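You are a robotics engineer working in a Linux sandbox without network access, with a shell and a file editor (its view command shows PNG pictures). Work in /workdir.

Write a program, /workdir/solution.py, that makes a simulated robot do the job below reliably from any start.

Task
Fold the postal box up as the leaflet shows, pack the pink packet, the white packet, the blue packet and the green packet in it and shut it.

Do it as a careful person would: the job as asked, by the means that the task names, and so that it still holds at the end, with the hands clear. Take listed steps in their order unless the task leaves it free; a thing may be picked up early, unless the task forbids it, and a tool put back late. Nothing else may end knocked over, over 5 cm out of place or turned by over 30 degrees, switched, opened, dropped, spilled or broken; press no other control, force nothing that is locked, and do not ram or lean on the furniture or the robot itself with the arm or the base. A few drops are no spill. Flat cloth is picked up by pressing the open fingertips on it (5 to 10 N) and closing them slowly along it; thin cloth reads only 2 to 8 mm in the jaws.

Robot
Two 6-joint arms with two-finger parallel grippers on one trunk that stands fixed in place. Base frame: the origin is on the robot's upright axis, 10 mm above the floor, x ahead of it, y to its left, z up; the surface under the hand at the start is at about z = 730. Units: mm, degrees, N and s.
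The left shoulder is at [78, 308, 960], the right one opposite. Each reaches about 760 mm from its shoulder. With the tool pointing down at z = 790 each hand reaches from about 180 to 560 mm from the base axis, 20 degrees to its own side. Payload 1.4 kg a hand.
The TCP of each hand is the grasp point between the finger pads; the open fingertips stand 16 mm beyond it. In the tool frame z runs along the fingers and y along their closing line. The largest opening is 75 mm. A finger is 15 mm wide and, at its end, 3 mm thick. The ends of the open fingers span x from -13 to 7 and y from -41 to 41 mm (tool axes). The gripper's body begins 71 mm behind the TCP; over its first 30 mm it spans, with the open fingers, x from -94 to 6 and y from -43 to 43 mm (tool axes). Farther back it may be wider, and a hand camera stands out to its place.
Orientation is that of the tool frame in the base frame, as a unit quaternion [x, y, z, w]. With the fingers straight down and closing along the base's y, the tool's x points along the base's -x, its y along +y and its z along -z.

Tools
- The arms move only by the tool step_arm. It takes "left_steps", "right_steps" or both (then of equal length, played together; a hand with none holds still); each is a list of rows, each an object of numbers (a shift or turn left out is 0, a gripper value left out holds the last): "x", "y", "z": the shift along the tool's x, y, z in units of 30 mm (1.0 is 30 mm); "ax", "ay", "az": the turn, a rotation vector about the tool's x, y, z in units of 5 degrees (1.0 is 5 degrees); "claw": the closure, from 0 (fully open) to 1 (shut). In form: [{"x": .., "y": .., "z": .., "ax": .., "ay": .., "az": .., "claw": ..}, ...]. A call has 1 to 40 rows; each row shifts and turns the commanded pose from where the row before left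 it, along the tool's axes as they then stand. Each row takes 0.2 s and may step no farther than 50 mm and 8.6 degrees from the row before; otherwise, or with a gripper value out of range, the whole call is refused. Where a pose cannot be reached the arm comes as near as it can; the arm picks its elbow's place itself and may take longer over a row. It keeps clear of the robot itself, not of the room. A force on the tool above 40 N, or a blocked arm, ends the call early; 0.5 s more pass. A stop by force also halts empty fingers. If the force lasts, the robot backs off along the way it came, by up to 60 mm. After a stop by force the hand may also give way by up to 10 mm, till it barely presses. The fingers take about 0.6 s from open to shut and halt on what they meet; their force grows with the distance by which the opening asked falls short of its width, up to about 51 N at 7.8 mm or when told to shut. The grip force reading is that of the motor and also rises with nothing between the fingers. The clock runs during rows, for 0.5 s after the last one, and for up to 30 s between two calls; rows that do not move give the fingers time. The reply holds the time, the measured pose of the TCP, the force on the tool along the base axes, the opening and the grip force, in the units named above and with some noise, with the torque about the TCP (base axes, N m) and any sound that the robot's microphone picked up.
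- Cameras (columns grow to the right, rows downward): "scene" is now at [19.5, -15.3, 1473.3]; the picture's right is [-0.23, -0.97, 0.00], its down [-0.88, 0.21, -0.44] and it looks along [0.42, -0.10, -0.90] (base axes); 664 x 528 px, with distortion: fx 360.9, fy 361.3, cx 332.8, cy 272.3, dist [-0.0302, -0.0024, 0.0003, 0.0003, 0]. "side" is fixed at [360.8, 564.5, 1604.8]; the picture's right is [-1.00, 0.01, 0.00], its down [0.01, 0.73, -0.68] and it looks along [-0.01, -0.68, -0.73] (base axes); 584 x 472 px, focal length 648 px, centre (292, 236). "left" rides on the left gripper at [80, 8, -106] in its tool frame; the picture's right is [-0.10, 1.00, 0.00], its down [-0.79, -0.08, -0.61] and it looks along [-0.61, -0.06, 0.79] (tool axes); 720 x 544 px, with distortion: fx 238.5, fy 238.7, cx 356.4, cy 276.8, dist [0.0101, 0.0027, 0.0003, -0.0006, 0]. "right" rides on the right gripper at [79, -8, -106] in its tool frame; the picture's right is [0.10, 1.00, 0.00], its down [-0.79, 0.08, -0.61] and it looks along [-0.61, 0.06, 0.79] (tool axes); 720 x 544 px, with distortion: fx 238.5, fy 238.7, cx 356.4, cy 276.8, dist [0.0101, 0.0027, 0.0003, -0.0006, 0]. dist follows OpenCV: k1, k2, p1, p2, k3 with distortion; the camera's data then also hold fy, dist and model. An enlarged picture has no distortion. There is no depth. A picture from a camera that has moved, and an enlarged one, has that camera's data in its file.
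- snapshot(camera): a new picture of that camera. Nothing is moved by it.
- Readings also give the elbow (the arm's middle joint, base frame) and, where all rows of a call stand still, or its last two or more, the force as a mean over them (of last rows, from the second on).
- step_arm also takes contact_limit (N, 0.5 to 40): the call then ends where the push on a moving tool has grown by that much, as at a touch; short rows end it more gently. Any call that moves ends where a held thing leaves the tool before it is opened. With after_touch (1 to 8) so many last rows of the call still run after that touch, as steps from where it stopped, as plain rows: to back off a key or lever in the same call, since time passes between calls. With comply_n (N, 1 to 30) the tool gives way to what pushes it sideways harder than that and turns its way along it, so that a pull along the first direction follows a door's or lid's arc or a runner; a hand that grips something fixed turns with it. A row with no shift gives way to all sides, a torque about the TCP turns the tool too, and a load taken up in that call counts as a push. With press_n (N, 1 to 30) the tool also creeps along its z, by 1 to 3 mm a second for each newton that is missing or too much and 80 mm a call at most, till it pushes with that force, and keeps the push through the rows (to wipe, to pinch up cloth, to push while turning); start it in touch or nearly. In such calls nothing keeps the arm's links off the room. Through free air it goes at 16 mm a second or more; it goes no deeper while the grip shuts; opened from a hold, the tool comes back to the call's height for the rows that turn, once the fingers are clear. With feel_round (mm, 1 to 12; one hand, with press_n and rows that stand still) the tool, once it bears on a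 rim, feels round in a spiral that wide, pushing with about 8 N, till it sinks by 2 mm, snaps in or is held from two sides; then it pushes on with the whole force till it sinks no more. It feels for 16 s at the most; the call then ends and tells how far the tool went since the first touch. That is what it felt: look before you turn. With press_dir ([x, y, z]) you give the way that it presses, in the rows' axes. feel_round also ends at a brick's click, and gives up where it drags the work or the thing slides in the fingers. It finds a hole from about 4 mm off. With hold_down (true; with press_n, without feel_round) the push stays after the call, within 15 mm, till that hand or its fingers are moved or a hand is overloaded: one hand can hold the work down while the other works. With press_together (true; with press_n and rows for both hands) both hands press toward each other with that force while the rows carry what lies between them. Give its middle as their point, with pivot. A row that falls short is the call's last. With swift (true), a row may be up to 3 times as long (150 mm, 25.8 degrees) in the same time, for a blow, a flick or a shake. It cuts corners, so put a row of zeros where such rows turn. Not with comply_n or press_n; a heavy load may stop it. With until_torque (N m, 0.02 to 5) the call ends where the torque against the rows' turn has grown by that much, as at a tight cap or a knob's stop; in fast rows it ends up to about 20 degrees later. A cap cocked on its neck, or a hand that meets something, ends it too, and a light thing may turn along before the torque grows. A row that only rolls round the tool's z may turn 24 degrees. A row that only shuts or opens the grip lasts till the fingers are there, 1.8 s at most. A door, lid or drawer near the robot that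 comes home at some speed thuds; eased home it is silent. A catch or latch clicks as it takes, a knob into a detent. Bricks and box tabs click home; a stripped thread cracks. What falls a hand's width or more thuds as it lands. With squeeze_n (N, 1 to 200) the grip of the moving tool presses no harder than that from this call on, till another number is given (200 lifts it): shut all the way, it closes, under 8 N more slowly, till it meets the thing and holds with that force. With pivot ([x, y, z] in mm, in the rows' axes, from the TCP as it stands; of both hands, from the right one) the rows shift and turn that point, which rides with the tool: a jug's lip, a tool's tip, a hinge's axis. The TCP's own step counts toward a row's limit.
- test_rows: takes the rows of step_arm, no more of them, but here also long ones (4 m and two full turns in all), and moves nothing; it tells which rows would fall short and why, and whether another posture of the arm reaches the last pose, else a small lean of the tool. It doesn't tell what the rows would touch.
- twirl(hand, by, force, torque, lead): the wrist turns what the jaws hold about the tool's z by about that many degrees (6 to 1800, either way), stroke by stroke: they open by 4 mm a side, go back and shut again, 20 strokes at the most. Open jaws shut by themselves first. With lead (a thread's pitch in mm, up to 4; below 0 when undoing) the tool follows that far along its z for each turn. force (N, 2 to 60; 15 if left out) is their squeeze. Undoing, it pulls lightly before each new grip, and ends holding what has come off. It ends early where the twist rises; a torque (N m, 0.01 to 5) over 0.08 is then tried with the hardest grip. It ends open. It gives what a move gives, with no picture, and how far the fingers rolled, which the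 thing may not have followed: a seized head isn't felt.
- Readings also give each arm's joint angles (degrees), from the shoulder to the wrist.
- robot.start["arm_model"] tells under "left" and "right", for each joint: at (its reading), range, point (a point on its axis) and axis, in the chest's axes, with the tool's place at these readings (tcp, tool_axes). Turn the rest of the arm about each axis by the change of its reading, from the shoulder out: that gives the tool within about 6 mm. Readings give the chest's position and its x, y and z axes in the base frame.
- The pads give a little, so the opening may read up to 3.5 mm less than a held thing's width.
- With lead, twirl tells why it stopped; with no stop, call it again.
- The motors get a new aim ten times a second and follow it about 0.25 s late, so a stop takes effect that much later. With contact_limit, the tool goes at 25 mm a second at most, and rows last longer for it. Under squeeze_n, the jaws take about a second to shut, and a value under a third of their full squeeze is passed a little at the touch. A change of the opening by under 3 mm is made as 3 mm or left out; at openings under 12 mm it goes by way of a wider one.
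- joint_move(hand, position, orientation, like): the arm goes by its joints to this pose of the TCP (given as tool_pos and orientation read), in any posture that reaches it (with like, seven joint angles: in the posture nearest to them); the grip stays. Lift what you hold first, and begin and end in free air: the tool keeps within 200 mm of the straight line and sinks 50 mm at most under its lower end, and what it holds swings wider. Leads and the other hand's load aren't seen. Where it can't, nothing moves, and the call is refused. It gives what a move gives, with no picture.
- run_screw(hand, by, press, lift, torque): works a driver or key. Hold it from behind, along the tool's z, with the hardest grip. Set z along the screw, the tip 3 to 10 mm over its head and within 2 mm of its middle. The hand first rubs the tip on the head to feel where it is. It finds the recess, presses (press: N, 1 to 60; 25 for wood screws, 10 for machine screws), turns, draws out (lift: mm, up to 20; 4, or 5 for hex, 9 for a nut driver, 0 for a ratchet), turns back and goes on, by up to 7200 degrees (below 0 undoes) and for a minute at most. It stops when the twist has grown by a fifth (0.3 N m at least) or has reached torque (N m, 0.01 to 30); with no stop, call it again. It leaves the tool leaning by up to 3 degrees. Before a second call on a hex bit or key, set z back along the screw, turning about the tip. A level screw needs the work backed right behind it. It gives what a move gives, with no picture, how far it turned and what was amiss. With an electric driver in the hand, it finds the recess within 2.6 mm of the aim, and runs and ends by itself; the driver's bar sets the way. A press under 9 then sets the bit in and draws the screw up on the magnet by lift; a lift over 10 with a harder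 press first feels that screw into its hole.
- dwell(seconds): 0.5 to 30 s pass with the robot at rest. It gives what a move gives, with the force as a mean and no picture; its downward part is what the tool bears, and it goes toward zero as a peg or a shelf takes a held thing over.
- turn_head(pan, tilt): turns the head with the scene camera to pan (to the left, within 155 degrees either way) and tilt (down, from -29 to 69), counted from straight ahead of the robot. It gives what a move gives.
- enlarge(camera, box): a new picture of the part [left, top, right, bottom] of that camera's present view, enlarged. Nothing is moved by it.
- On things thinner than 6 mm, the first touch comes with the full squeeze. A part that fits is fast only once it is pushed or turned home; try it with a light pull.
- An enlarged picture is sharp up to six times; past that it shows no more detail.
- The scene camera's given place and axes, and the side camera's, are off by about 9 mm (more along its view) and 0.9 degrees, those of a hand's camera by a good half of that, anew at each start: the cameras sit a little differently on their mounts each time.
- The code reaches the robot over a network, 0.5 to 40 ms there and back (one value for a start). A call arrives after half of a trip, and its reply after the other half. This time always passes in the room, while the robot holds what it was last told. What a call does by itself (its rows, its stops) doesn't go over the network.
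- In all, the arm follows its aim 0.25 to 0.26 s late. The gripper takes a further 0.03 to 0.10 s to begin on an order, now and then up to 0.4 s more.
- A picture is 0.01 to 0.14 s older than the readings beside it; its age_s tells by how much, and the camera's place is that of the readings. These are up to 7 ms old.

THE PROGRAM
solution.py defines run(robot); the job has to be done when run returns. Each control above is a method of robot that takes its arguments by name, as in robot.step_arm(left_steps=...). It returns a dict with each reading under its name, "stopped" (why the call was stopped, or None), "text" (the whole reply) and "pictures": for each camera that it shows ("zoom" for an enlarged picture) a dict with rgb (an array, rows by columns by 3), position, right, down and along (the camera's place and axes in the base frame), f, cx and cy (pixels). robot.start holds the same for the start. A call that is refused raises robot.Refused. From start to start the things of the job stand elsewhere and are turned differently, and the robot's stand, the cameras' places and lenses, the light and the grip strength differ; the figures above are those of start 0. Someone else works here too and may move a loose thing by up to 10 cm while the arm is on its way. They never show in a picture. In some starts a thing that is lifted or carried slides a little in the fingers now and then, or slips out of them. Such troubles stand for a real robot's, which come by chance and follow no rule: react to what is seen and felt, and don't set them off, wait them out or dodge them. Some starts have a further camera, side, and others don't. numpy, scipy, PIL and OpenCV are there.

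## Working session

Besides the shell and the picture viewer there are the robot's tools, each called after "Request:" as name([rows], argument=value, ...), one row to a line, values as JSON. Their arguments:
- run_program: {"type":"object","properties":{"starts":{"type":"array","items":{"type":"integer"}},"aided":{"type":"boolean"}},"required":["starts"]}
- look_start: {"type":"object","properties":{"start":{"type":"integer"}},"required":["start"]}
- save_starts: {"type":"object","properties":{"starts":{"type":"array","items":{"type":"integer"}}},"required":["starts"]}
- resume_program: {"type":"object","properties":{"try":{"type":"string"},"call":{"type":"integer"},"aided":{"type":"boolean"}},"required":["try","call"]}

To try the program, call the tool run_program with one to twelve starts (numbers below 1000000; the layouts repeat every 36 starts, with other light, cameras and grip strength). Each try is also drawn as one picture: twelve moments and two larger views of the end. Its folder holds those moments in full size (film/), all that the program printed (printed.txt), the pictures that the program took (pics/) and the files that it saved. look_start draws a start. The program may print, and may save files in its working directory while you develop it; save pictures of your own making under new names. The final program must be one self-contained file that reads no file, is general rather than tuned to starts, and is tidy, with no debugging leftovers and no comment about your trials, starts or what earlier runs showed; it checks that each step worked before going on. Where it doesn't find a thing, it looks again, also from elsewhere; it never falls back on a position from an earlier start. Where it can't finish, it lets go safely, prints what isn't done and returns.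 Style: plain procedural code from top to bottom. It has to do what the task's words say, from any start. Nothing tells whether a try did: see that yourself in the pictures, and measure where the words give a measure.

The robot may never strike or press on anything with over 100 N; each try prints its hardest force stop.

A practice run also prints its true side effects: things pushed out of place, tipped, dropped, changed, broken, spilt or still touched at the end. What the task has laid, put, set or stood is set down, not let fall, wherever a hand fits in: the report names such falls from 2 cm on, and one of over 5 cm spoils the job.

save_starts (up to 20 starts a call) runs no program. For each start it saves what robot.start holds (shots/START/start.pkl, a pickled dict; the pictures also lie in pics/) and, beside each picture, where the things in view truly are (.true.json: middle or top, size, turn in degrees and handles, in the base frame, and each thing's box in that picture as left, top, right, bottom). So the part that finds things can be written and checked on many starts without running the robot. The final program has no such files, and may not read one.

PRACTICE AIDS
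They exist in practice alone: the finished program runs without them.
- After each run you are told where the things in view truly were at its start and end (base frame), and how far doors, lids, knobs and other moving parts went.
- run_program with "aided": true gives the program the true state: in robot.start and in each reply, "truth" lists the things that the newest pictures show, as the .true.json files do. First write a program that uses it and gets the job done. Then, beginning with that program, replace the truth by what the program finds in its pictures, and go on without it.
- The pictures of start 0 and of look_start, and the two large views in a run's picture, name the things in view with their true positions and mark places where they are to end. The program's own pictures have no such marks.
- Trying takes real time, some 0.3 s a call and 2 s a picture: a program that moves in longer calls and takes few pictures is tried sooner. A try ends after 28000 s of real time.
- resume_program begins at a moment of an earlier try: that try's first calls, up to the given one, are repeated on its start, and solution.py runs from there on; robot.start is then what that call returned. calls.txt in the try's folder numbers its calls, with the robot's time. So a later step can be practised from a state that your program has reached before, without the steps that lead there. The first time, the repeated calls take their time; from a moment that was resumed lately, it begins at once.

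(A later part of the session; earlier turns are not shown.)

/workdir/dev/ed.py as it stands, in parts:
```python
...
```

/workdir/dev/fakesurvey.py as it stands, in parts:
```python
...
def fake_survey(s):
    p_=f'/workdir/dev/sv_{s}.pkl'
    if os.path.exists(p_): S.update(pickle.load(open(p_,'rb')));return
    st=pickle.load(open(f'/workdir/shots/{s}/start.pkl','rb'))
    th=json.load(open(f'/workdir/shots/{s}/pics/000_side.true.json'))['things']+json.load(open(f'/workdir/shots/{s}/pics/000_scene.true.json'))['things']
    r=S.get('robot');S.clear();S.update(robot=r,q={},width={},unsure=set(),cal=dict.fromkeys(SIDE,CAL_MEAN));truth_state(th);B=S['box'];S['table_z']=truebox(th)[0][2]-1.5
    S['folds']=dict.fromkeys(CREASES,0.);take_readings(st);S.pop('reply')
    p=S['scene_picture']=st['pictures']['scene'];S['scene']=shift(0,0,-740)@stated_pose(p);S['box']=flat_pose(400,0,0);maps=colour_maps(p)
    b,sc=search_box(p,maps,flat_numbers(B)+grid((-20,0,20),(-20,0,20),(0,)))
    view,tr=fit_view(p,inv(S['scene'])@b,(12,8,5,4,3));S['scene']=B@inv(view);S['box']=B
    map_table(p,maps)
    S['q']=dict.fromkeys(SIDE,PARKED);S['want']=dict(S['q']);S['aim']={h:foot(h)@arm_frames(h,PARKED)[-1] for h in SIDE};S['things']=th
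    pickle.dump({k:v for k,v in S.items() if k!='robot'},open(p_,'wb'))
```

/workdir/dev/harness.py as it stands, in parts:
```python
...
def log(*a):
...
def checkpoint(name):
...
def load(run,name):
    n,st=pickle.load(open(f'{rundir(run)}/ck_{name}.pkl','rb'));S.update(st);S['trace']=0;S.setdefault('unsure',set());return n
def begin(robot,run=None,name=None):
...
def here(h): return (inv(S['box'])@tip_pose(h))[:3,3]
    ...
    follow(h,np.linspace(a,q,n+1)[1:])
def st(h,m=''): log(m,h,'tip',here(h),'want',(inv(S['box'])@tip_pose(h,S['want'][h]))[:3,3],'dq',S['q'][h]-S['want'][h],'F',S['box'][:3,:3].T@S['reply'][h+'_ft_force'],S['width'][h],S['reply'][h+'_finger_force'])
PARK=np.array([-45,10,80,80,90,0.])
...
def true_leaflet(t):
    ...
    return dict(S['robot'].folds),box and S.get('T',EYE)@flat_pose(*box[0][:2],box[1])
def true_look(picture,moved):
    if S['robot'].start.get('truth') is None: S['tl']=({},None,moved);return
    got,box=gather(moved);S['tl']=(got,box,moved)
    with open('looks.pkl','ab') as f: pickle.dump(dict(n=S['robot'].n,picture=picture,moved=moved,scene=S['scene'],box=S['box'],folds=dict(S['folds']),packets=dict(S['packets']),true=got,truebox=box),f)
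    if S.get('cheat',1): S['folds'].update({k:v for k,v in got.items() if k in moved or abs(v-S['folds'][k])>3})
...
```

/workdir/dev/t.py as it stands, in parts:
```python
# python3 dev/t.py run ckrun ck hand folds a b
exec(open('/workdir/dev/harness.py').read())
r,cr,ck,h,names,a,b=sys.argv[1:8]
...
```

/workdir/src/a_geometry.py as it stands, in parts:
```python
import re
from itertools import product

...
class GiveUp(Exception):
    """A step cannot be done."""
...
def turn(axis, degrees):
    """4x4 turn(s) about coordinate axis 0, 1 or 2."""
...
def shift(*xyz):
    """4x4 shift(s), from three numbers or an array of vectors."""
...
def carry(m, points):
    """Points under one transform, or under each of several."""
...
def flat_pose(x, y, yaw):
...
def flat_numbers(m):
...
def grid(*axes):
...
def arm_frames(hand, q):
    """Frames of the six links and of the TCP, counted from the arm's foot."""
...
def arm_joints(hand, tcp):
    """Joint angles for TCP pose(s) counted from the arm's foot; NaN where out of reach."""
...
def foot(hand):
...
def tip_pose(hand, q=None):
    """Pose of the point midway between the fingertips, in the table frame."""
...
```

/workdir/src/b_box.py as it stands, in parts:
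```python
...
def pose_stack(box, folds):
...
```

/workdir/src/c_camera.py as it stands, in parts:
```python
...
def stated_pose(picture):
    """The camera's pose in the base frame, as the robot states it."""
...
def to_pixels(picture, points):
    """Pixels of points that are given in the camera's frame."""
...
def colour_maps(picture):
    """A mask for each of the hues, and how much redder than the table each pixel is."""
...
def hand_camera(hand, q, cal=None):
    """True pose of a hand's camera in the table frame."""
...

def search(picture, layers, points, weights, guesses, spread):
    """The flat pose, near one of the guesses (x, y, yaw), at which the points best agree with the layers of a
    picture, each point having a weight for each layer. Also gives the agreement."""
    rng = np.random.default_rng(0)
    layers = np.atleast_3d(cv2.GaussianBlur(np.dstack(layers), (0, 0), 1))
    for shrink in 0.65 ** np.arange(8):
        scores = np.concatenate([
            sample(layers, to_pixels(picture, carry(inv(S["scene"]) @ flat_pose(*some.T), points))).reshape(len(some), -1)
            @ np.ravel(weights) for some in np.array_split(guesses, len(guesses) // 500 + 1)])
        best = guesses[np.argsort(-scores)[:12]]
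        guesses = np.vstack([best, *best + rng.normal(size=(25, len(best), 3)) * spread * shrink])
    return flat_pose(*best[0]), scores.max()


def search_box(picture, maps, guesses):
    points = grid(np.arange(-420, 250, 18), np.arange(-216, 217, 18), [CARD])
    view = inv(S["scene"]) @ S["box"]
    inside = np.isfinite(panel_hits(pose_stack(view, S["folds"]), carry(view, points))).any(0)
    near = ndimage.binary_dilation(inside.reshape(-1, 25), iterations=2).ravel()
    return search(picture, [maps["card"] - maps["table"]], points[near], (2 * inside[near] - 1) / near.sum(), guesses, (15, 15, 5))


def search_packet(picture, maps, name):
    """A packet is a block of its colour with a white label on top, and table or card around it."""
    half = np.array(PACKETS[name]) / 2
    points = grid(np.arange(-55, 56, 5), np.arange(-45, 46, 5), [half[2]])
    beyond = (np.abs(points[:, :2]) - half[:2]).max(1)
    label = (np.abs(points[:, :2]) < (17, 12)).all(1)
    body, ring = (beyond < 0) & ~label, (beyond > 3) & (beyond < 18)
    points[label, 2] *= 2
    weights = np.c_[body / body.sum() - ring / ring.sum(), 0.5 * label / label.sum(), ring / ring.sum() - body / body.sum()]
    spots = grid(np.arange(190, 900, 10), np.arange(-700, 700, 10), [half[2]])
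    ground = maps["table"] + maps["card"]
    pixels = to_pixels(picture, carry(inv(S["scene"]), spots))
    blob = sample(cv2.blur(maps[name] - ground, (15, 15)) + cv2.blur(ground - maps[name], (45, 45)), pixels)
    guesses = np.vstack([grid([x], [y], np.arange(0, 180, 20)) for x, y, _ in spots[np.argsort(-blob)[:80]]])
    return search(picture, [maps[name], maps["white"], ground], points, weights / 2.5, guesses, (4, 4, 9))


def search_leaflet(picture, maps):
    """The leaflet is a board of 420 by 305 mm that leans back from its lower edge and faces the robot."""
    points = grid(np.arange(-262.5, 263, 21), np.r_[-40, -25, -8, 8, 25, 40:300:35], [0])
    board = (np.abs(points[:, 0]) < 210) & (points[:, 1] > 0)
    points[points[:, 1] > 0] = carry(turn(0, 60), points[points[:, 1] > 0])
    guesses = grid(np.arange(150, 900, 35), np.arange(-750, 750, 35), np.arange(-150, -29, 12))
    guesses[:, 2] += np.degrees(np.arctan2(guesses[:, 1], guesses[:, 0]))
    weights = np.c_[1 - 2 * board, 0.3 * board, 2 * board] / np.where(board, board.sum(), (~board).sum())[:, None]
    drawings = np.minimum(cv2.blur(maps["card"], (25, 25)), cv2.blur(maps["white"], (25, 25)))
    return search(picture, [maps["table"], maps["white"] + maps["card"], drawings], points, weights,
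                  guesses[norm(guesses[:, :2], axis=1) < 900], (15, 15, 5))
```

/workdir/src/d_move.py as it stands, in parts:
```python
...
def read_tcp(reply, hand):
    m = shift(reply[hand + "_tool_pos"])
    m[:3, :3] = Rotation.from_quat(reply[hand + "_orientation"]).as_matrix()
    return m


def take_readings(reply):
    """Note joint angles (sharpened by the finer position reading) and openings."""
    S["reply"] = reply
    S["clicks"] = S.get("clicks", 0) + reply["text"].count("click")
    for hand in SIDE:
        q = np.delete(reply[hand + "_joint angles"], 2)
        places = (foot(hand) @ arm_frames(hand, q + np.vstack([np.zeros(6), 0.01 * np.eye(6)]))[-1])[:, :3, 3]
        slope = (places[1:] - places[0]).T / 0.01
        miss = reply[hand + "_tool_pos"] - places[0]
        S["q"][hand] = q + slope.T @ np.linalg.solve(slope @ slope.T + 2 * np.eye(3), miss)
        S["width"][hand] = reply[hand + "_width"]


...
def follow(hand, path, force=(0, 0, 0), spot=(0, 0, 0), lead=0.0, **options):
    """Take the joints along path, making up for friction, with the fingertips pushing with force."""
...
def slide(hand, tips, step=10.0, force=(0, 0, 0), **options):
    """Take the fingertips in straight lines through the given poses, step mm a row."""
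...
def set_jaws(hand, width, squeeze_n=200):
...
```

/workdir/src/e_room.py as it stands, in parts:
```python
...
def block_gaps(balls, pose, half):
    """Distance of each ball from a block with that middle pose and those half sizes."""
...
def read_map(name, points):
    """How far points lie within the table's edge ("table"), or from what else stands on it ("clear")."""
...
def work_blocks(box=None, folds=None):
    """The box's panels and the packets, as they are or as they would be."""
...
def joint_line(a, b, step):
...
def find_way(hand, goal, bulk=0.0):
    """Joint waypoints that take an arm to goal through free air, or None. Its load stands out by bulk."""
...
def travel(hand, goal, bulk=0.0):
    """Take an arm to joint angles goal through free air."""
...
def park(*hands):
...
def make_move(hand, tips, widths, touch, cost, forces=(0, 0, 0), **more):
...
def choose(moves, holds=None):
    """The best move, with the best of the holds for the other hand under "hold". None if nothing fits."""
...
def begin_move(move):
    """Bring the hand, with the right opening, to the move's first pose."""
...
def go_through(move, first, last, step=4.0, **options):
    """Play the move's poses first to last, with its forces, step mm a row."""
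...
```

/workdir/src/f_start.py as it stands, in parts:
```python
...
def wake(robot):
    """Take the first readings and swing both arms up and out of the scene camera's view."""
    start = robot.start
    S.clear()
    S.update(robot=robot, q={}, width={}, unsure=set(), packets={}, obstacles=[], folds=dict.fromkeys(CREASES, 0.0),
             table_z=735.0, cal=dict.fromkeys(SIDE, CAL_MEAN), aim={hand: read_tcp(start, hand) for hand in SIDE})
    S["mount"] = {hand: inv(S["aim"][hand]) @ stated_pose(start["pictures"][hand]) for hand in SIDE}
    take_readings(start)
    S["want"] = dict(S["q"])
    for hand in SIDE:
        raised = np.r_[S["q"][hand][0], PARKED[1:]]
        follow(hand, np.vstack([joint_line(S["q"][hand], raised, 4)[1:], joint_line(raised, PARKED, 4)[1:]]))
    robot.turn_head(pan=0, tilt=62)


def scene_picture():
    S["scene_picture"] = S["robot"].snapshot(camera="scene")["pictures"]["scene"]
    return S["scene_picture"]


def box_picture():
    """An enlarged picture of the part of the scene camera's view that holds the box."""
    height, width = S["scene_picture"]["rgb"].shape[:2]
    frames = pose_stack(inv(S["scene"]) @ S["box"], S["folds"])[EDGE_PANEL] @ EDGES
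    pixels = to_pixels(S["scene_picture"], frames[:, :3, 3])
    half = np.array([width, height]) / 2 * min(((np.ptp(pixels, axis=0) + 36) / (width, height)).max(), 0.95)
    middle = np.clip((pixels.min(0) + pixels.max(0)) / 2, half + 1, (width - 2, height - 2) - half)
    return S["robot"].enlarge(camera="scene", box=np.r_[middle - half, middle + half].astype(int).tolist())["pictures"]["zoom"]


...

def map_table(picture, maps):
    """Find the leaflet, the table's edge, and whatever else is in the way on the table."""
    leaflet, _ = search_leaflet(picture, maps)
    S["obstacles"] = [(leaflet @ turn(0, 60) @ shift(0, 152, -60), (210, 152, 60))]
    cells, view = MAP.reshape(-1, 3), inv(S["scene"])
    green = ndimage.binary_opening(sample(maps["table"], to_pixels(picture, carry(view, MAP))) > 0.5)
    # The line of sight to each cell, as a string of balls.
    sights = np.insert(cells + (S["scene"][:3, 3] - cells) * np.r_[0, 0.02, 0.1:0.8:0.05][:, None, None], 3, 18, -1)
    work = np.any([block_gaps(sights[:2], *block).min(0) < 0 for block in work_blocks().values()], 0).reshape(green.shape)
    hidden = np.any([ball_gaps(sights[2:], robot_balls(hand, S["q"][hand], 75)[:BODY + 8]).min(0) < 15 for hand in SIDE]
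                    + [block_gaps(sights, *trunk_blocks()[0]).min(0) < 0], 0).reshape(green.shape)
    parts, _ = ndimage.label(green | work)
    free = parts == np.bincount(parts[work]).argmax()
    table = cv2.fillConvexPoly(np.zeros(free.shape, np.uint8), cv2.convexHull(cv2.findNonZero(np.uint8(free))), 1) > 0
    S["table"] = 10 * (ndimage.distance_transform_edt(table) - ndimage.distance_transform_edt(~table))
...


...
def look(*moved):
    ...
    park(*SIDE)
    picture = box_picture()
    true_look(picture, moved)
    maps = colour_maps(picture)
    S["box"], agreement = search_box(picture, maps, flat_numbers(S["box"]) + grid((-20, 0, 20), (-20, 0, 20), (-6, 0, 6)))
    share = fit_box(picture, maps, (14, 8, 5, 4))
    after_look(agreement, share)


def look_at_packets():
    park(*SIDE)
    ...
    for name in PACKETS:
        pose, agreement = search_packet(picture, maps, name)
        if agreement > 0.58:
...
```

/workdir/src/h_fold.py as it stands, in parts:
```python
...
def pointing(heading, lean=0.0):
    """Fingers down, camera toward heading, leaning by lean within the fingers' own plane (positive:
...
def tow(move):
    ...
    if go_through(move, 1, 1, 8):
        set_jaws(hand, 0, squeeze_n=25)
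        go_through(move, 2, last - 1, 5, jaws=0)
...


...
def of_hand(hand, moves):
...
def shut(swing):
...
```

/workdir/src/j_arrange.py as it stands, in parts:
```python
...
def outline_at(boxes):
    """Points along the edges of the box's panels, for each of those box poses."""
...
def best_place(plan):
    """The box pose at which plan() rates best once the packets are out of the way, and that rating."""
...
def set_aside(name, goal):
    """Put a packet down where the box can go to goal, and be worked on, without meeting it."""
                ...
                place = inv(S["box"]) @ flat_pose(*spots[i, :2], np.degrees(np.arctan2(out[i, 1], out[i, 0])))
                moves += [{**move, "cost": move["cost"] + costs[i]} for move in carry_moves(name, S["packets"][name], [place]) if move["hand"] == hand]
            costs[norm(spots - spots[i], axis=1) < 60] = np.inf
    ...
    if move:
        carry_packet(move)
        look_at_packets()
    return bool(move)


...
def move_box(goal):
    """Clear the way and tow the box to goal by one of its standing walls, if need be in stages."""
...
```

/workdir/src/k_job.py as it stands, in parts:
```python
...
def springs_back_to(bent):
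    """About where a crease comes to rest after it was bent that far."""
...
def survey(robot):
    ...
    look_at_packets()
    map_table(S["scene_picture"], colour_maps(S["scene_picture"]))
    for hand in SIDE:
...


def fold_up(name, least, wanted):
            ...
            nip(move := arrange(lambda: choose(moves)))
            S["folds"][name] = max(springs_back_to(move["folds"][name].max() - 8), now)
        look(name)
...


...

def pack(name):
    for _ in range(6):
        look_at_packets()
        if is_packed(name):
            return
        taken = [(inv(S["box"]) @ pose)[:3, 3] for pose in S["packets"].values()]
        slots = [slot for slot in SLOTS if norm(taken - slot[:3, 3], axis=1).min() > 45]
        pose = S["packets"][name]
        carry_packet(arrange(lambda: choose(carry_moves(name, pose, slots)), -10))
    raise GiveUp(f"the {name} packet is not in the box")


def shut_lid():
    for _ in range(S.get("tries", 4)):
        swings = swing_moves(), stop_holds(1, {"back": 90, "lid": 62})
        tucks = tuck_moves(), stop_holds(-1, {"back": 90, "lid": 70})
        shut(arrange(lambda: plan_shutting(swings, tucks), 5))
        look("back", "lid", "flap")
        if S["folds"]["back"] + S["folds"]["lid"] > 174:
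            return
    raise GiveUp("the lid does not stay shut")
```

View /workdir/dev/a.png

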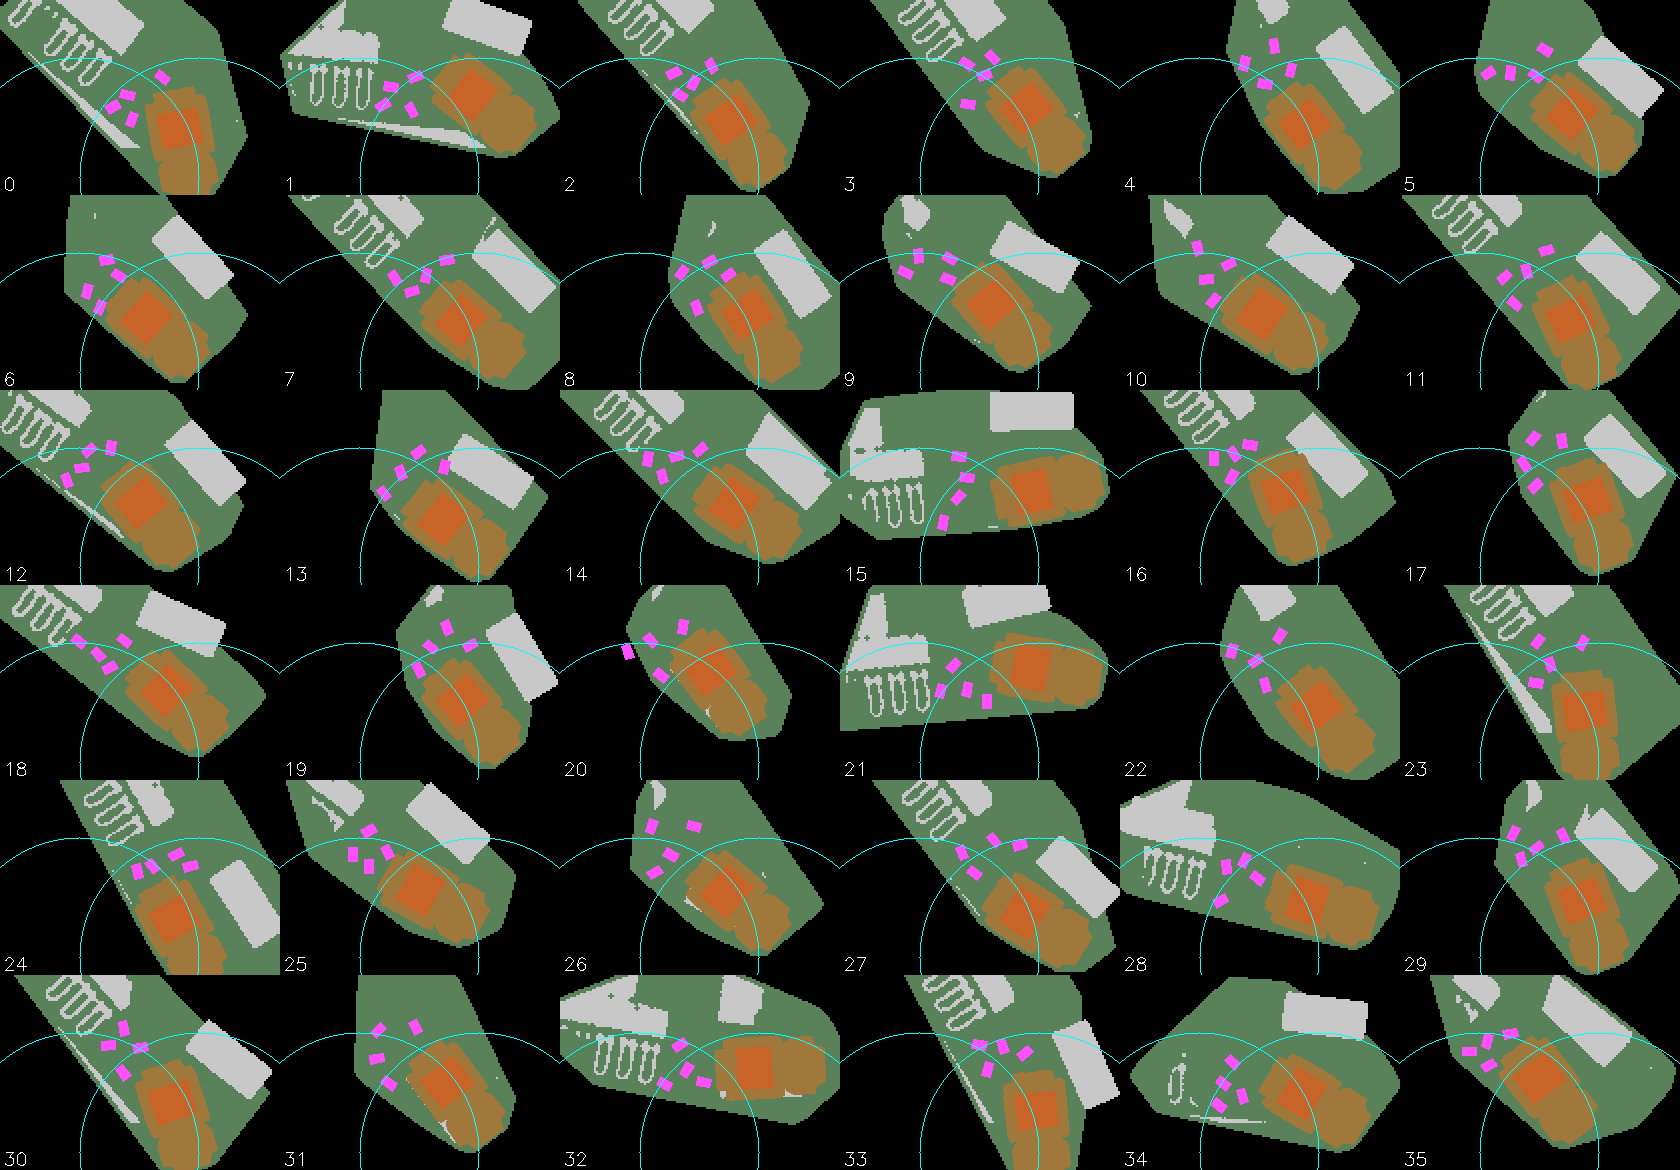

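```bash
cd /workdir/dev; cat > ../src/i_pack.py <<'EOF'
# ---------------------------------------------------------------- the packets

def is_packed(name):
    return (np.abs((inv(S["box"]) @ S["packets"][name])[:2, 3]) < (85, 100)).all()


def from_packets(points, but):
    """How far points lie from the nearest packet other than the one named."""
    balls = np.insert(np.reshape(points, (-1, 3)) * (1, 1, 0), 3, 0, 1)
    blocks = work_blocks()
    return np.min([block_gaps(balls, *blocks[name]) for name in S["packets"] if name != but], 0).reshape(np.shape(points)[:-1])


def free_slots(name):
    """Places in the box for a packet, clear of the others and of where the wings and the flap will go."""
    for places in (grid((-46, 24), (-44, 44), [90]), grid((-55, -38, 15, 32), (-52, -35, 35, 52), [90]),
                   grid((-40, -10, 20), (-60, -30, 0, 30, 60), (0, 90))):
        slots = flat_pose(*places.T)
        gaps = from_packets(carry(S["box"] @ slots, grid(np.linspace(-36, 36, 5), (-23, 0, 23), [0])), name).min(1)
        if gaps.max() > 5:
            break
    return slots[gaps >= min(gaps.max(), 5)]


def carry_moves(name, goals):
    """Take a packet by its long sides and set it down at one of the goals (box frame)."""
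    start = inv(S["box"]) @ S["packets"][name]
    width = PACKETS[name][1]
    moves = []
    for heading, lean, roll, skew in product((0, 180), (-42, -28, -14, 0, 15, 28), (0, -14, 14), (0, -18, 18)):
        grip = shift(0, 0, 4 + abs(roll) * 0.55) @ turn(0, roll) @ pointing(heading, lean) @ shift(lean / 8, 0, 0)
        grip[2, 3] -= lean / 8 * np.sin(np.radians(lean))
        take = start @ turn(2, skew) @ grip
        for hand, goal, flip in product(SIDE, goals, (0, 180)):
            put = goal @ turn(2, flip) @ grip
            tips = shift(np.outer((55, 0, 85, 85, 0, 0, 70), (0, 0, 1))) @ np.array([take] * 3 + [put] * 4)
            moves.append(make_move(hand, tips, (75, 75, width, width, width, width + 14, width + 14), ("table", "floor", name),
                                   abs(lean + 5) / 4 + abs(roll) + abs(skew) * 0.8, goal=goal, name=name))
    return moves


def lies_there(move):
    """Go to the move's first pose, and tell by the hand's camera whether the packet still lies where it did."""
    hand, name = move["hand"], move["name"]
    park(OTHER[hand])
    begin_move(move)
    picture = S["robot"].snapshot(camera=hand)["pictures"][hand]
    pose, agreement = search_packet(picture, hand_camera(hand, S["q"][hand]), colour_maps(picture), name, S["packets"][name])
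    off = flat_numbers(inv(S["packets"][name]) @ pose)
    log("there", name, off, agreement * 100)
    return agreement > 0.3 and norm(off[:2]) < 12 and abs(np.sin(np.radians(off[2]))) < 0.35


def carry_packet(move):
    """Where the grip fails or the packet slips out, the hand comes away empty and the next look tells the rest."""
    hand, name = move["hand"], move["name"]

    def holding():
        return abs(S["width"][hand] - PACKETS[name][1]) < 12

    go_through(move, 1, 1, 8)
    set_jaws(hand, 0, squeeze_n=6)
    log("grip", name, hand, move["score"], S["width"][hand])
    if holding() and go_through(move, 2, 2, 10, jaws=0, carrying=True) and holding():
        del S["packets"][name]
        if find_way(hand, move["path"][3], 28) is None:
            slide(hand, S["box"] @ move["tips"][1], 8)
        else:
            travel(hand, move["path"][3], 28)
            if holding():
                go_through(move, 4, 4, 6, jaws=0, carrying=True)
        S["packets"][name] = S["box"] @ move["goal"]
    log("put", name, S["width"][hand], here(hand), move["tips"][4][:3, 3])
    set_jaws(hand, max(move["widths"][5], S["width"][hand] + 8))
    slide(hand, shift(0, 0, max(78 - tip_pose(hand)[2, 3], 5)) @ tip_pose(hand))


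def draw_moves(name):
    """Press the shut fingertips on a packet and draw it toward an arm."""
    top = S["packets"][name][:3, 3] + (0, 0, PACKETS[name][2])
    rim = outline_at(S["box"])[0] * (1, 1, 0)
    moves = []
    for hand, swerve, far in product(SIDE, range(-75, 76, 25), (130, 90, 50)):
        out = (top - foot(hand)[:3, 3]) * (1, 1, 0)
        heading = np.degrees(np.arctan2(out[1], out[0]))
        way = top - np.outer(np.linspace(0, far, 5), turn(2, heading + swerve)[:3, 0])
        gaps = np.min([read_map("clear", way), read_map("table", way), from_packets(way, name),
                       cdist(way * (1, 1, 0), rim).min(1)], 0)
        if norm(out) > 350 and gaps.min() >= min(gaps[0] - 4, 42):
            places = np.vstack([way[:1] + (0, 0, 50), way[:1] + (0, 0, 10), way[:1], way, way[-1:], way[-1:] + (0, 0, 50)])
            gain = min(far * np.cos(np.radians(swerve)), max(norm(out) - 560, 0)) / 3 + min(gaps[-1], 75) / 2
            moves += [make_move(hand, inv(S["box"]) @ shift(places) @ pointing(heading, lean), 0, ("table", name),
                                abs(lean) / 5 + 60 - gain, np.outer([0] * 3 + [1] * 5 + [0] * 2, (0, 0, -4)), name=name)
                      for lean in (0, 15, 25, 33, 40)]
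    return moves


def draw_packet(move):
    log("draw", move["name"], move["score"], flat_numbers(S["box"] @ move["tips"][2]), flat_numbers(S["box"] @ move["tips"][-1]))
    go_through(move, 1, 1, 10)
    go_through(move, 2, 9, 4)
EOF
cat > /tmp/e.py <<'EOF'
from ed import *
rep('c','def search(picture, layers,','def search(picture, camera, layers,')
rep('c','carry(inv(S["scene"]) @ flat_pose(*some.T), points)','carry(inv(camera) @ flat_pose(*some.T), points)')
rep('c','return search(picture, [maps["card"]','return search(picture, S["scene"], [maps["card"]')
rep('c','return search(picture, [maps["table"]','return search(picture, S["scene"], [maps["table"]')
rep('c','return search(picture, [maps[name]','return search(picture, camera, [maps[name]')
rep('c','def search_packet(picture, maps, name):','def search_packet(picture, camera, maps, name, near=None):')
rep('c','''    ground = maps["table"] + maps["card"]
    pixels = to_pixels(picture, carry(inv(S["scene"]), spots))''','''    if near is not None:
        spots = spots[norm(spots[:, :2] - near[:2, 3], axis=1) < 45]
    ground = maps["table"] + maps["card"]
    pixels = to_pixels(picture, carry(inv(camera), spots))''')
rep('f','search_packet(picture, maps, name)','search_packet(picture, S["scene"], maps, name)')
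put('f','box_picture','''
def box_picture(camera="scene"):
    """An enlarged picture of the part of a camera's view that holds the box."""
    whole = S["pictures"][camera]
    height, width = whole["rgb"].shape[:2]
    frames = pose_stack(inv(camera_pose(camera)) @ S["box"], S["folds"])[EDGE_PANEL] @ EDGES
    pixels = np.clip(to_pixels(whole, frames[:, :3, 3]), 0, (width, height))
    half = np.array([width, height]) / 2 * np.clip(((np.ptp(pixels, axis=0) + 44) / (width, height)).max(), 0.2, 0.95)
    middle = np.clip((pixels.min(0) + pixels.max(0)) / 2, half + 1, (width - 2, height - 2) - half)
    return S["robot"].enlarge(camera=camera, box=np.r_[middle - half, middle + half].astype(int).tolist())["pictures"]["zoom"]
''')
put('f','scene_picture','''
def scene_picture():
    return S["robot"].snapshot(camera="scene")["pictures"]["scene"]


def camera_pose(camera):
    return S["scene"] if camera == "scene" else hand_camera(camera, S["q"][camera])
''')
rep('f','S.update(robot=robot, q={},','S.update(robot=robot, pictures=start["pictures"], q={},')
rep('f','    true_look(picture, moved)','    true_look(picture, moved, [(box_picture(hand), camera_pose(hand)) for hand in SIDE])')
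rep('k','''    map_table(S["scene_picture"], colour_maps(S["scene_picture"]))''','''    map_table(scene_picture())''')
rep('f','def map_table(picture, maps):','def map_table(picture):')
rep('f','    leaflet, _ = search_leaflet(picture, maps)','    maps = colour_maps(picture)\n    leaflet, agreement = search_leaflet(picture, maps)\n    log("leaflet", flat_numbers(leaflet), agreement * 100)')
rep('j','carry_moves(name, S["packets"][name], [place])','carry_moves(name, [place])')
rep('j','''        carry_packet(move)
        look_at_packets()''','''        if lies_there(move):
            carry_packet(move)
        look_at_packets()''')
put('k','pack','''
def pack(name):
    for attempt in range(12):
        look_at_packets()
        if is_packed(name):
            return
        pose = S["packets"][name]
        taking = choose(carry_moves(name, [inv(S["box"]) @ pose]))
        if taking and taking["score"] > 20 - 5 * attempt:
            slots = free_slots(name)
            move, handle = choose(carry_moves(name, slots)), carry_packet
            if not move:
                puts = [{**move, "tips": move["tips"][[3, 4, 3, 3, 4, 5, 6]]} for move in of_hand(taking["hand"], carry_moves(name, slots))]
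                move_box(best_place(lambda: choose(puts))[0])
                set_aside(name, S["box"])
        elif move := choose(draw_moves(name)):
            handle = draw_packet
        else:
            others = sorted(set(PACKETS) - {name}, key=lambda other: norm((S["packets"][other] - pose)[:2, 3]))
            if not any(set_aside(other, S["box"]) for other in others[:1 + attempt // 2] if not is_packed(other)):
                move_box(best_place(lambda: {"score": norm((S["box"] - pose)[:2, 3]) / 5 - 60})[0])
        if move and lies_there(move):
            handle(move)
    raise GiveUp(f"the {name} packet is not in the box")
''')
put('k','','''
def let_go():
    """Open the hands, and take them up and away."""
    for hand in SIDE:
        try:
            set_jaws(hand, min(S["width"][hand] + 20, 75))
            if tip_pose(hand)[2, 3] < 120:
                slide(hand, shift(0, 0, 60) @ tip_pose(hand), 8)
            park(hand)
        except (GiveUp, S["robot"].Refused) as trouble:
            print(f"The {hand} arm stays where it is: {trouble}")


def list_steps():
    return [("fold the sides up", fold_sides),
            *[(f"fold the {name} in", partial(fold_ear, name)) for name in ("left front ear", "right front ear", "left back ear", "right back ear")],
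            ("roll the front wall over the ears", fold_front),
            ("fold the lid's flap and wings", fold_lid_parts),
            ("fold the back wall up", fold_back),
            *[(f"pack the {name} packet", partial(pack, name)) for name in PACKETS],
            ("shut the lid", shut_lid)]


def run(robot):
    steps = list_steps()
    try:
        survey(robot)
        while steps:
            steps[0][1]()
            del steps[0]
        print("The box is folded, packed and shut.")
    except (GiveUp, robot.Refused) as trouble:
        let_go()
        print(f"Stopped because {trouble}. Not done: " + ", ".join(words for words, _ in steps) + ".")
''')
rep('a','from itertools','from functools import partial\nfrom itertools')
H='/workdir/dev/harness.py'
rep(H,"def true_look(picture,moved):","def true_look(picture,moved,more):")
rep(H,"picture=picture,moved=moved,","picture=picture,more=more,moved=moved,")
rep(H,"S.setdefault('unsure',set());return n","S.setdefault('unsure',set());S.setdefault('pictures',pickle.load(open('/workdir/shots/25/start.pkl','rb'))['pictures']);return n")
open(H,'a').write('''
def job(robot,run=None,name=None,first=0,last=99):
    # steps: 0 sides, 1-4 ears, 5 front, 6 parts, 7 back, 8-11 pack, 12 lid
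    robot=begin(robot,run,name);t=time.time()
    try:
        if not run: survey(robot);checkpoint('cal')
        for i,(w,f) in enumerate(list_steps()):
            if first<=i<=last: f();checkpoint(f's{i}');log('DONE',i,w,round(time.time()-t))
    except (GiveUp,robot.Refused) as e: log('GIVEUP',e);checkpoint('end')
''')
rep('/workdir/dev/fakesurvey.py','map_table(p,maps)','map_table(p)')
EOF
PYTHONPATH=. python3 /tmp/e.py; cd ..; cat > dev/dry.py <<'EOF'
# dry run against a kinematic stand-in: dry.py [nchars] runs solution.py; dry.py L 3 4 5 runs the job on layouts
import os,sys,time
src=open('/workdir/solution.py').read()
exec(src);exec(open('/workdir/dev/fakesurvey.py').read())
class Fake:
    Refused=RuntimeError
    start={'truth':[]}
    def __init__(s): s.p=None;s.sq=200
    def rep(s):
        if s.p is None: s.p={h:foot(h)@arm_frames(h,S['q'][h])[-1] for h in SIDE};s.w=dict(S['width'])
        r={'stopped':None,'text':'','truth':[],'pictures':{}}
        for h in SIDE:
            q=arm_joints(h,inv(foot(h))@s.p[h]);assert np.isfinite(q).all(),'unreachable'
            r.update({h+'_tool_pos':s.p[h][:3,3],h+'_orientation':Rotation.from_matrix(s.p[h][:3,:3]).as_quat(),h+'_joint angles':np.insert(q,2,0),h+'_width':s.w[h],h+'_finger_force':0,h+'_ft_force':np.zeros(3)})
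        return r
    def step_arm(s,**k):
        s.rep()
        for h in SIDE:
            rows=k.get(h+'_steps') or []
            assert len(rows)<=40
            for r in rows:
                if 'squeeze_n' in k: s.sq=k['squeeze_n']
                if 'claw' in r: s.w[h]=max(75*(1-r['claw']),42 if s.sq==6 else 2.3)
            if rows: s.p[h]=foot(h)@arm_frames(h,S['want'][h])[-1]
        return s.rep()
    def __getattr__(s,n): return lambda **k:s.rep()
def look(*a): park(*SIDE)
def look_at_packets(): park(*SIDE)
def calibrate(h): return True
def lies_there(m): park(OTHER[m['hand']]);begin_move(m);return True
def seat_tabs(*a): S['clicks']=2
_dp=draw_packet
def draw_packet(m): _dp(m);S['packets'][m['name']]=shift((S['box']@(m['tips'][-2]-m['tips'][2]))[:3,3])@S['packets'][m['name']]
def survey(robot): fake_survey(LAYOUT)
LAYOUT=int(os.environ.get('FROM',26))
if sys.argv[1:2]==['L']:
    for LAYOUT in map(int,sys.argv[2:]):
        os.makedirs(f'/tmp/dry/{LAYOUT}',exist_ok=True);os.chdir(f'/tmp/dry/{LAYOUT}');t=time.time();S.clear()
        job(Fake());o=open('o.txt').read().split('\n')
        sc=[(float(l.split()[3]),l.split()[1]) for l in o if l.split()[1:2] and l.split()[1] in('lift','nip','push','lead','roll','shut')]
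        print(LAYOUT,round(time.time()-t),'s',*[f"{k} {sum(' '+k+' ' in l for l in o)}" for k in('place','tow','aside','draw')],'low',*[f'{k}{v:.0f}' for v,k in sorted(sc)[:3]],'|',o[-3][:60] if 'GIVEUP' in o[-3] else 'ok',[l.split()[2] for l in o if 'DONE' in l][-1:],flush=True)
else:
    os.makedirs('/tmp/dry',exist_ok=True);os.chdir('/tmp/dry');t=time.time()
    try: run(Fake())
    finally: print(open('o.txt').read()[-int(sys.argv[1]) if len(sys.argv)>1 else -1500:],'dry time',round(time.time()-t,1))
EOF
cat > solution.py <<'EOF'
exec(open('/workdir/dev/harness.py').read())
def run(robot): job(robot)
EOF
export OMP_NUM_THREADS=1 OPENBLAS_NUM_THREADS=1; python3 dev/dry.py L 26 & python3 dev/dry.py L 11; wait; grep -v -e land -e CHECK /tmp/dry/26/o.txt | cut -c1-110 | grep -v -e ' nip ' -e ' lift '
```

```text
26 0 s place 1 tow 0 aside 0 draw 0 low | [0] GIVEUP the arms find no room for the next step []
11 2 s place 0 tow 0 aside 0 draw 0 low lift60 lift60 nip60 | [238] GIVEUP the left side does not stay up []
[0] place [ 392. -134.   49.] -99 1 overhang -111.8
[0] GIVEUP the arms find no room for the next step
```

```bash
cd /workdir; cat > /tmp/t.py <<'EOF'
exec(open('/workdir/dev/harness.py').read());exec(open('/workdir/dev/fakesurvey.py').read())
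ims=[]
for s in range(36):
    fake_survey(s);p=S['scene_picture'];maps=colour_maps(p);L,k=search_leaflet(p,maps)
    t=[t for t in S['things'] if 'leaf' in t['name']]
    print(s,f'{k:.2f}',len(t) and int(norm((true_leaflet(t[0])[0][0]-S['obstacles'][0][0])[:3,3])),end=' | ')
    if s in (20,22,26,28,31,32):
        im=p['rgb'][...,::-1].copy()
        cv2.polylines(im,[to_pixels(p,carry(inv(S['scene'])@L@turn(0,60),[(-210,0,0),(210,0,0),(210,305,0),(-210,305,0)])).astype('i4')],True,(0,0,255),2)
        ims.append(cv2.resize(im,(442,352)))
cv2.imwrite('dev/a.png',np.vstack([np.hstack(ims[:3]),np.hstack(ims[3:])]))
print({t['name'] for t in S['things'] if 'postal' not in t['name']})
EOF
python3 /tmp/t.py
```

```text
0 0.92 0 | 1 0.79 0 | 2 0.89 0 | 3 0.93 0 | 4 0.93 0 | 5 0.83 0 | 6 0.74 0 | 7 0.89 9 | 8 0.88 0 | 9 0.76 0 | 10 0.76 0 | 11 0.88 0 | 12 0.86 0 | 13 0.87 0 | 14 1.21 2 | 15 0.82 0 | 16 0.76 0 | 17 0.84 0 | 18 0.84 0 | 19 0.83 0 | 20 0.82 0 | 21 0.89 0 | 22 0.87 0 | 23 0.91 0 | 24 1.00 28 | 25 0.76 0 | 26 0.73 0 | 27 0.93 0 | 28 0.88 0 | 29 0.88 0 | 30 0.80 0 | 31 0.72 0 | 32 0.91 0 | 33 0.89 9 | 34 0.75 0 | 35 1.31 0 | {'plywood divider', 'packet'}
```

View /workdir/dev/a.png

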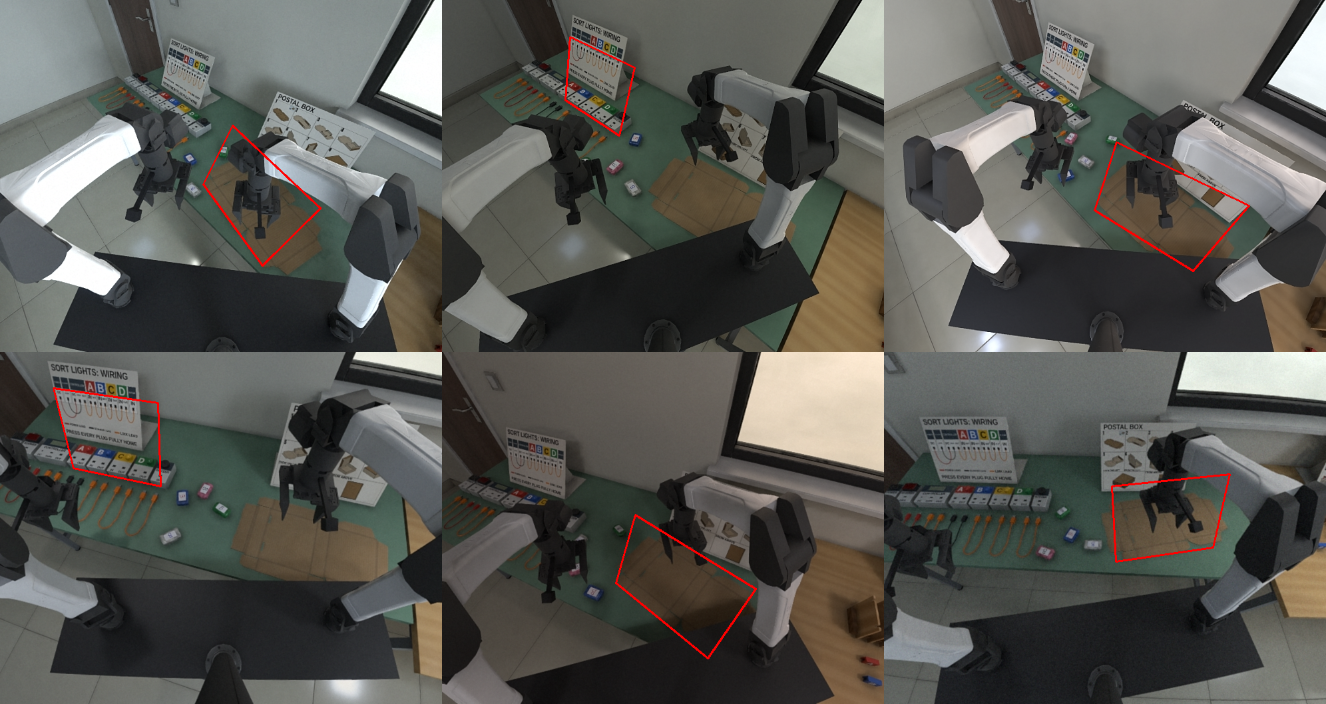

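```bash
cd /workdir/dev; cat > /tmp/e.py <<'EOF'
from ed import *
rep('c','''    return search(picture, S["scene"], [maps["table"], maps["white"] + maps["card"], drawings], points, weights,
                  guesses[norm(guesses[:, :2], axis=1) < 900], (15, 15, 5))''','''    from_box = cdist((flat_pose(*guesses.T) @ (0, 76, 0, 1))[:, :3], carry(S["box"], grid((-250, -80, 90), [0], [0]))).min(1)
    return search(picture, S["scene"], [maps["table"], maps["white"] + maps["card"], drawings], points, weights,
                  guesses[(from_box > 200) & (from_box < 600)], (15, 15, 5))''')
rep('c','leans back from its lower edge and faces the robot."""','stands near the blank, leans back and faces the robot."""')
rep('f','''def map_table(picture):
    """Find the leaflet, the table's edge, and whatever else is in the way on the table."""
    maps = colour_maps(picture)
    leaflet, agreement = search_leaflet(picture, maps)
    log("leaflet", flat_numbers(leaflet), agreement * 100)
''','''def find_leaflet():
    """Where a parked arm may hide the leaflet, the arms swing aside for another look."""
    finds = []
    for swing in (PARKED[0], -100, 10):
        for hand in SIDE:
            follow(hand, joint_line(S["want"][hand], np.r_[swing, PARKED[1:]], 4)[1:])
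        picture = scene_picture()
        finds.append(search_leaflet(picture, colour_maps(picture)))
        log("leaflet", flat_numbers(finds[-1][0]), finds[-1][1] * 100)
        if finds[-1][1] > 1.1:
            break
    park(*SIDE)
    return max(finds, key=lambda find: find[1])[0]


def map_table(leaflet, picture):
    """Find the table's edge, and whatever else is in the way on the table."""
    maps = colour_maps(picture)
''')
rep('k','map_table(scene_picture())','map_table(find_leaflet(), scene_picture())')
rep('k','springs_back_to(move["folds"][name].max() - 8)','springs_back_to(move["folds"][name].max() - 6)')
rep('/workdir/dev/fakesurvey.py','map_table(p)',"""a=search_leaflet(p,maps);sc=S['scene'];p2=st['pictures']['side'];S['scene']=shift(0,0,-S['table_z'])@stated_pose(p2);b=search_leaflet(p2,colour_maps(p2));S['scene']=sc
    print(s,f'{a[1]:.2f} {b[1]:.2f} {norm((a[0]-b[0])[:3,3]):.0f}',end=' | ');map_table(max(a,b,key=lambda x:x[1])[0],p)""")
EOF
PYTHONPATH=. python3 /tmp/e.py; cd ..; rm dev/sv_*; python3 -c "
exec(open('/workdir/dev/harness.py').read());exec(open('/workdir/dev/fakesurvey.py').read())
for s in range(36): fake_survey(s)"; echo
export OMP_NUM_THREADS=1 OPENBLAS_NUM_THREADS=1; python3 dev/dry.py L 26 & python3 dev/dry.py L 11; wait; grep -v -e land -e CHECK /tmp/dry/26/o.txt | cut -c1-110 | grep -v -e ' nip ' -e ' lift ' -e ' put ' -e ' grip '
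```

```text
0 0.92 1.08 818 | 1 0.79 1.18 28 | 2 0.89 1.24 650 | 3 0.93 0.80 708 | 4 0.93 1.26 18 | 5 0.83 1.22 22 | 6 0.74 1.27 14 | 7 0.89 1.24 7 | 8 0.88 1.14 6 | 9 0.76 1.23 5 | 10 0.76 1.37 24 | 11 0.88 1.23 25 | 12 0.89 1.25 778 | 13 0.87 1.32 37 | 14 1.21 1.25 1 | 15 0.82 1.25 13 | 16 0.76 1.20 18 | 17 0.84 1.22 6 | 18 0.84 1.25 8 | 19 0.83 1.28 44 | 20 0.69 1.21 42 | 21 0.89 1.31 11 | 22 0.87 1.00 748 | 23 0.91 1.24 777 | 24 1.00 1.17 22 | 25 0.82 1.22 582 | 26 0.63 1.13 5 | 27 0.93 1.27 60 | 28 0.86 1.28 7 | 29 0.88 1.26 3 | 30 0.80 1.24 11 | 31 0.70 0.95 13 | 32 0.81 1.20 19 | 33 0.89 1.23 6 | 34 0.75 1.26 31 | 35 1.31 1.18 2 | 
26 29 s place 5 tow 5 aside 19 draw 0 low push16 roll29 push37 | [821] GIVEUP the green packet is not in the box ['10']
11 32 s place 5 tow 5 aside 31 draw 0 low push8 lead21 roll23 | [803] GIVEUP the green packet is not in the box ['10']
[67] place [330.  30.  96.] 38.5 4 overhang 50.0
[67] aside blue [488. 225. -59.] ('left', array([540. , 290. ,  -1.2]), 44)
[76] tow [ 392. -134.   49.] ('left', array([330.,  30.,  96.]), 40) []
[153] DONE 0 fold the sides up 2
[153] push left 45.6
[177] DONE 1 fold the left front ear in 3
[177] place [430.  70.  72.] 36.1 7 overhang -10.0
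[177] aside white [575. 146.  58.] ('left', array([650. , 110. , -17.9]), 11)
[187] aside blue [540.  290.   -1.2] ('left', array([620. ,  20. , -26.6]), 9)
[197] tow [330.  30.  96.] ('right', array([430.,  70.,  72.]), 53) []
[205] push left 45.8
[229] DONE 2 fold the right front ear in 11
[229] push right 45.2
[253] DONE 3 fold the left back ear in 12
[253] push right 36.9
[277] DONE 4 fold the right back ear in 14
[292] push left 40.4
[317] lead left 41.5
[343] place [330. -10.  84.] 15.0 36 overhang 28.3
[343] tow [430.  70.  72.] ('right', array([330., -10.,  84.]), 53) []
[351] roll left 28.9
[380] DONE 5 roll the front wall over the ears 20
[429] place [510.  90.  60.] 47.4 2 overhang -63.2
[429] aside white [650.  110.  -17.9] ('left', array([600. , 280. ,  -2.1]), 41)
[439] aside blue [620.   20.  -26.6] ('right', array([ 320., -560.,  -45.]), -5)
[449] tow [330. -10.  84.] ('left', array([510.,  90.,  60.]), 51) []
[594] DONE 6 fold the lid's flap and wings 22
[594] lead right 41.8
[619] push right 16.5
[642] DONE 7 fold the back wall up 24
[642] aside white [600.  280.   -2.1] ('left', array([600. , 280. ,  -2.1]), 45)
[652] aside white [600.  280.   -2.1] ('left', array([600. , 280. ,  -2.1]), 45)
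[662] aside white [600.  280.   -2.1] ('left', array([600. , 280. ,  -2.1]), 45)
[682] DONE 8 pack the pink packet 25
[692] DONE 9 pack the white packet 25
[702] DONE 10 pack the blue packet 25
[702] place [330. -50.  84.] 7.9 36 overhang 10.0
[702] tow [510.  90.  60.] ('left', array([330., -50.,  84.]), 38) []
[711] aside white [560.1  88.8 150. ] ('left', array([490. , 260. ,  -5.3]), 54)
[721] aside pink [483.9 132.8 150. ] ('left', array([580. , 240. ,  -6.6]), 36)
[731] aside pink [580.  240.   -6.6] ('left', array([580. , 240. ,  -6.6]), 54)
[741] aside pink [580.  240.   -6.6] ('left', array([580. , 240. ,  -6.6]), 54)
[751] aside pink [580.  240.   -6.6] ('left', array([580. , 240. ,  -6.6]), 54)
[761] aside pink [580.  240.   -6.6] ('left', array([580. , 240. ,  -6.6]), 54)
[771] aside pink [580.  240.   -6.6] ('left', array([580. , 240. ,  -6.6]), 54)
[781] aside pink [580.  240.   -6.6] ('left', array([580. , 240. ,  -6.6]), 54)
[791] aside pink [580.  240.   -6.6] ('left', array([580. , 240. ,  -6.6]), 54)
[801] aside pink [580.  240.   -6.6] ('left', array([580. , 240. ,  -6.6]), 54)
[811] aside pink [580.  240.   -6.6] ('left', array([580. , 240. ,  -6.6]), 54)
[821] GIVEUP the green packet is not in the box
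```

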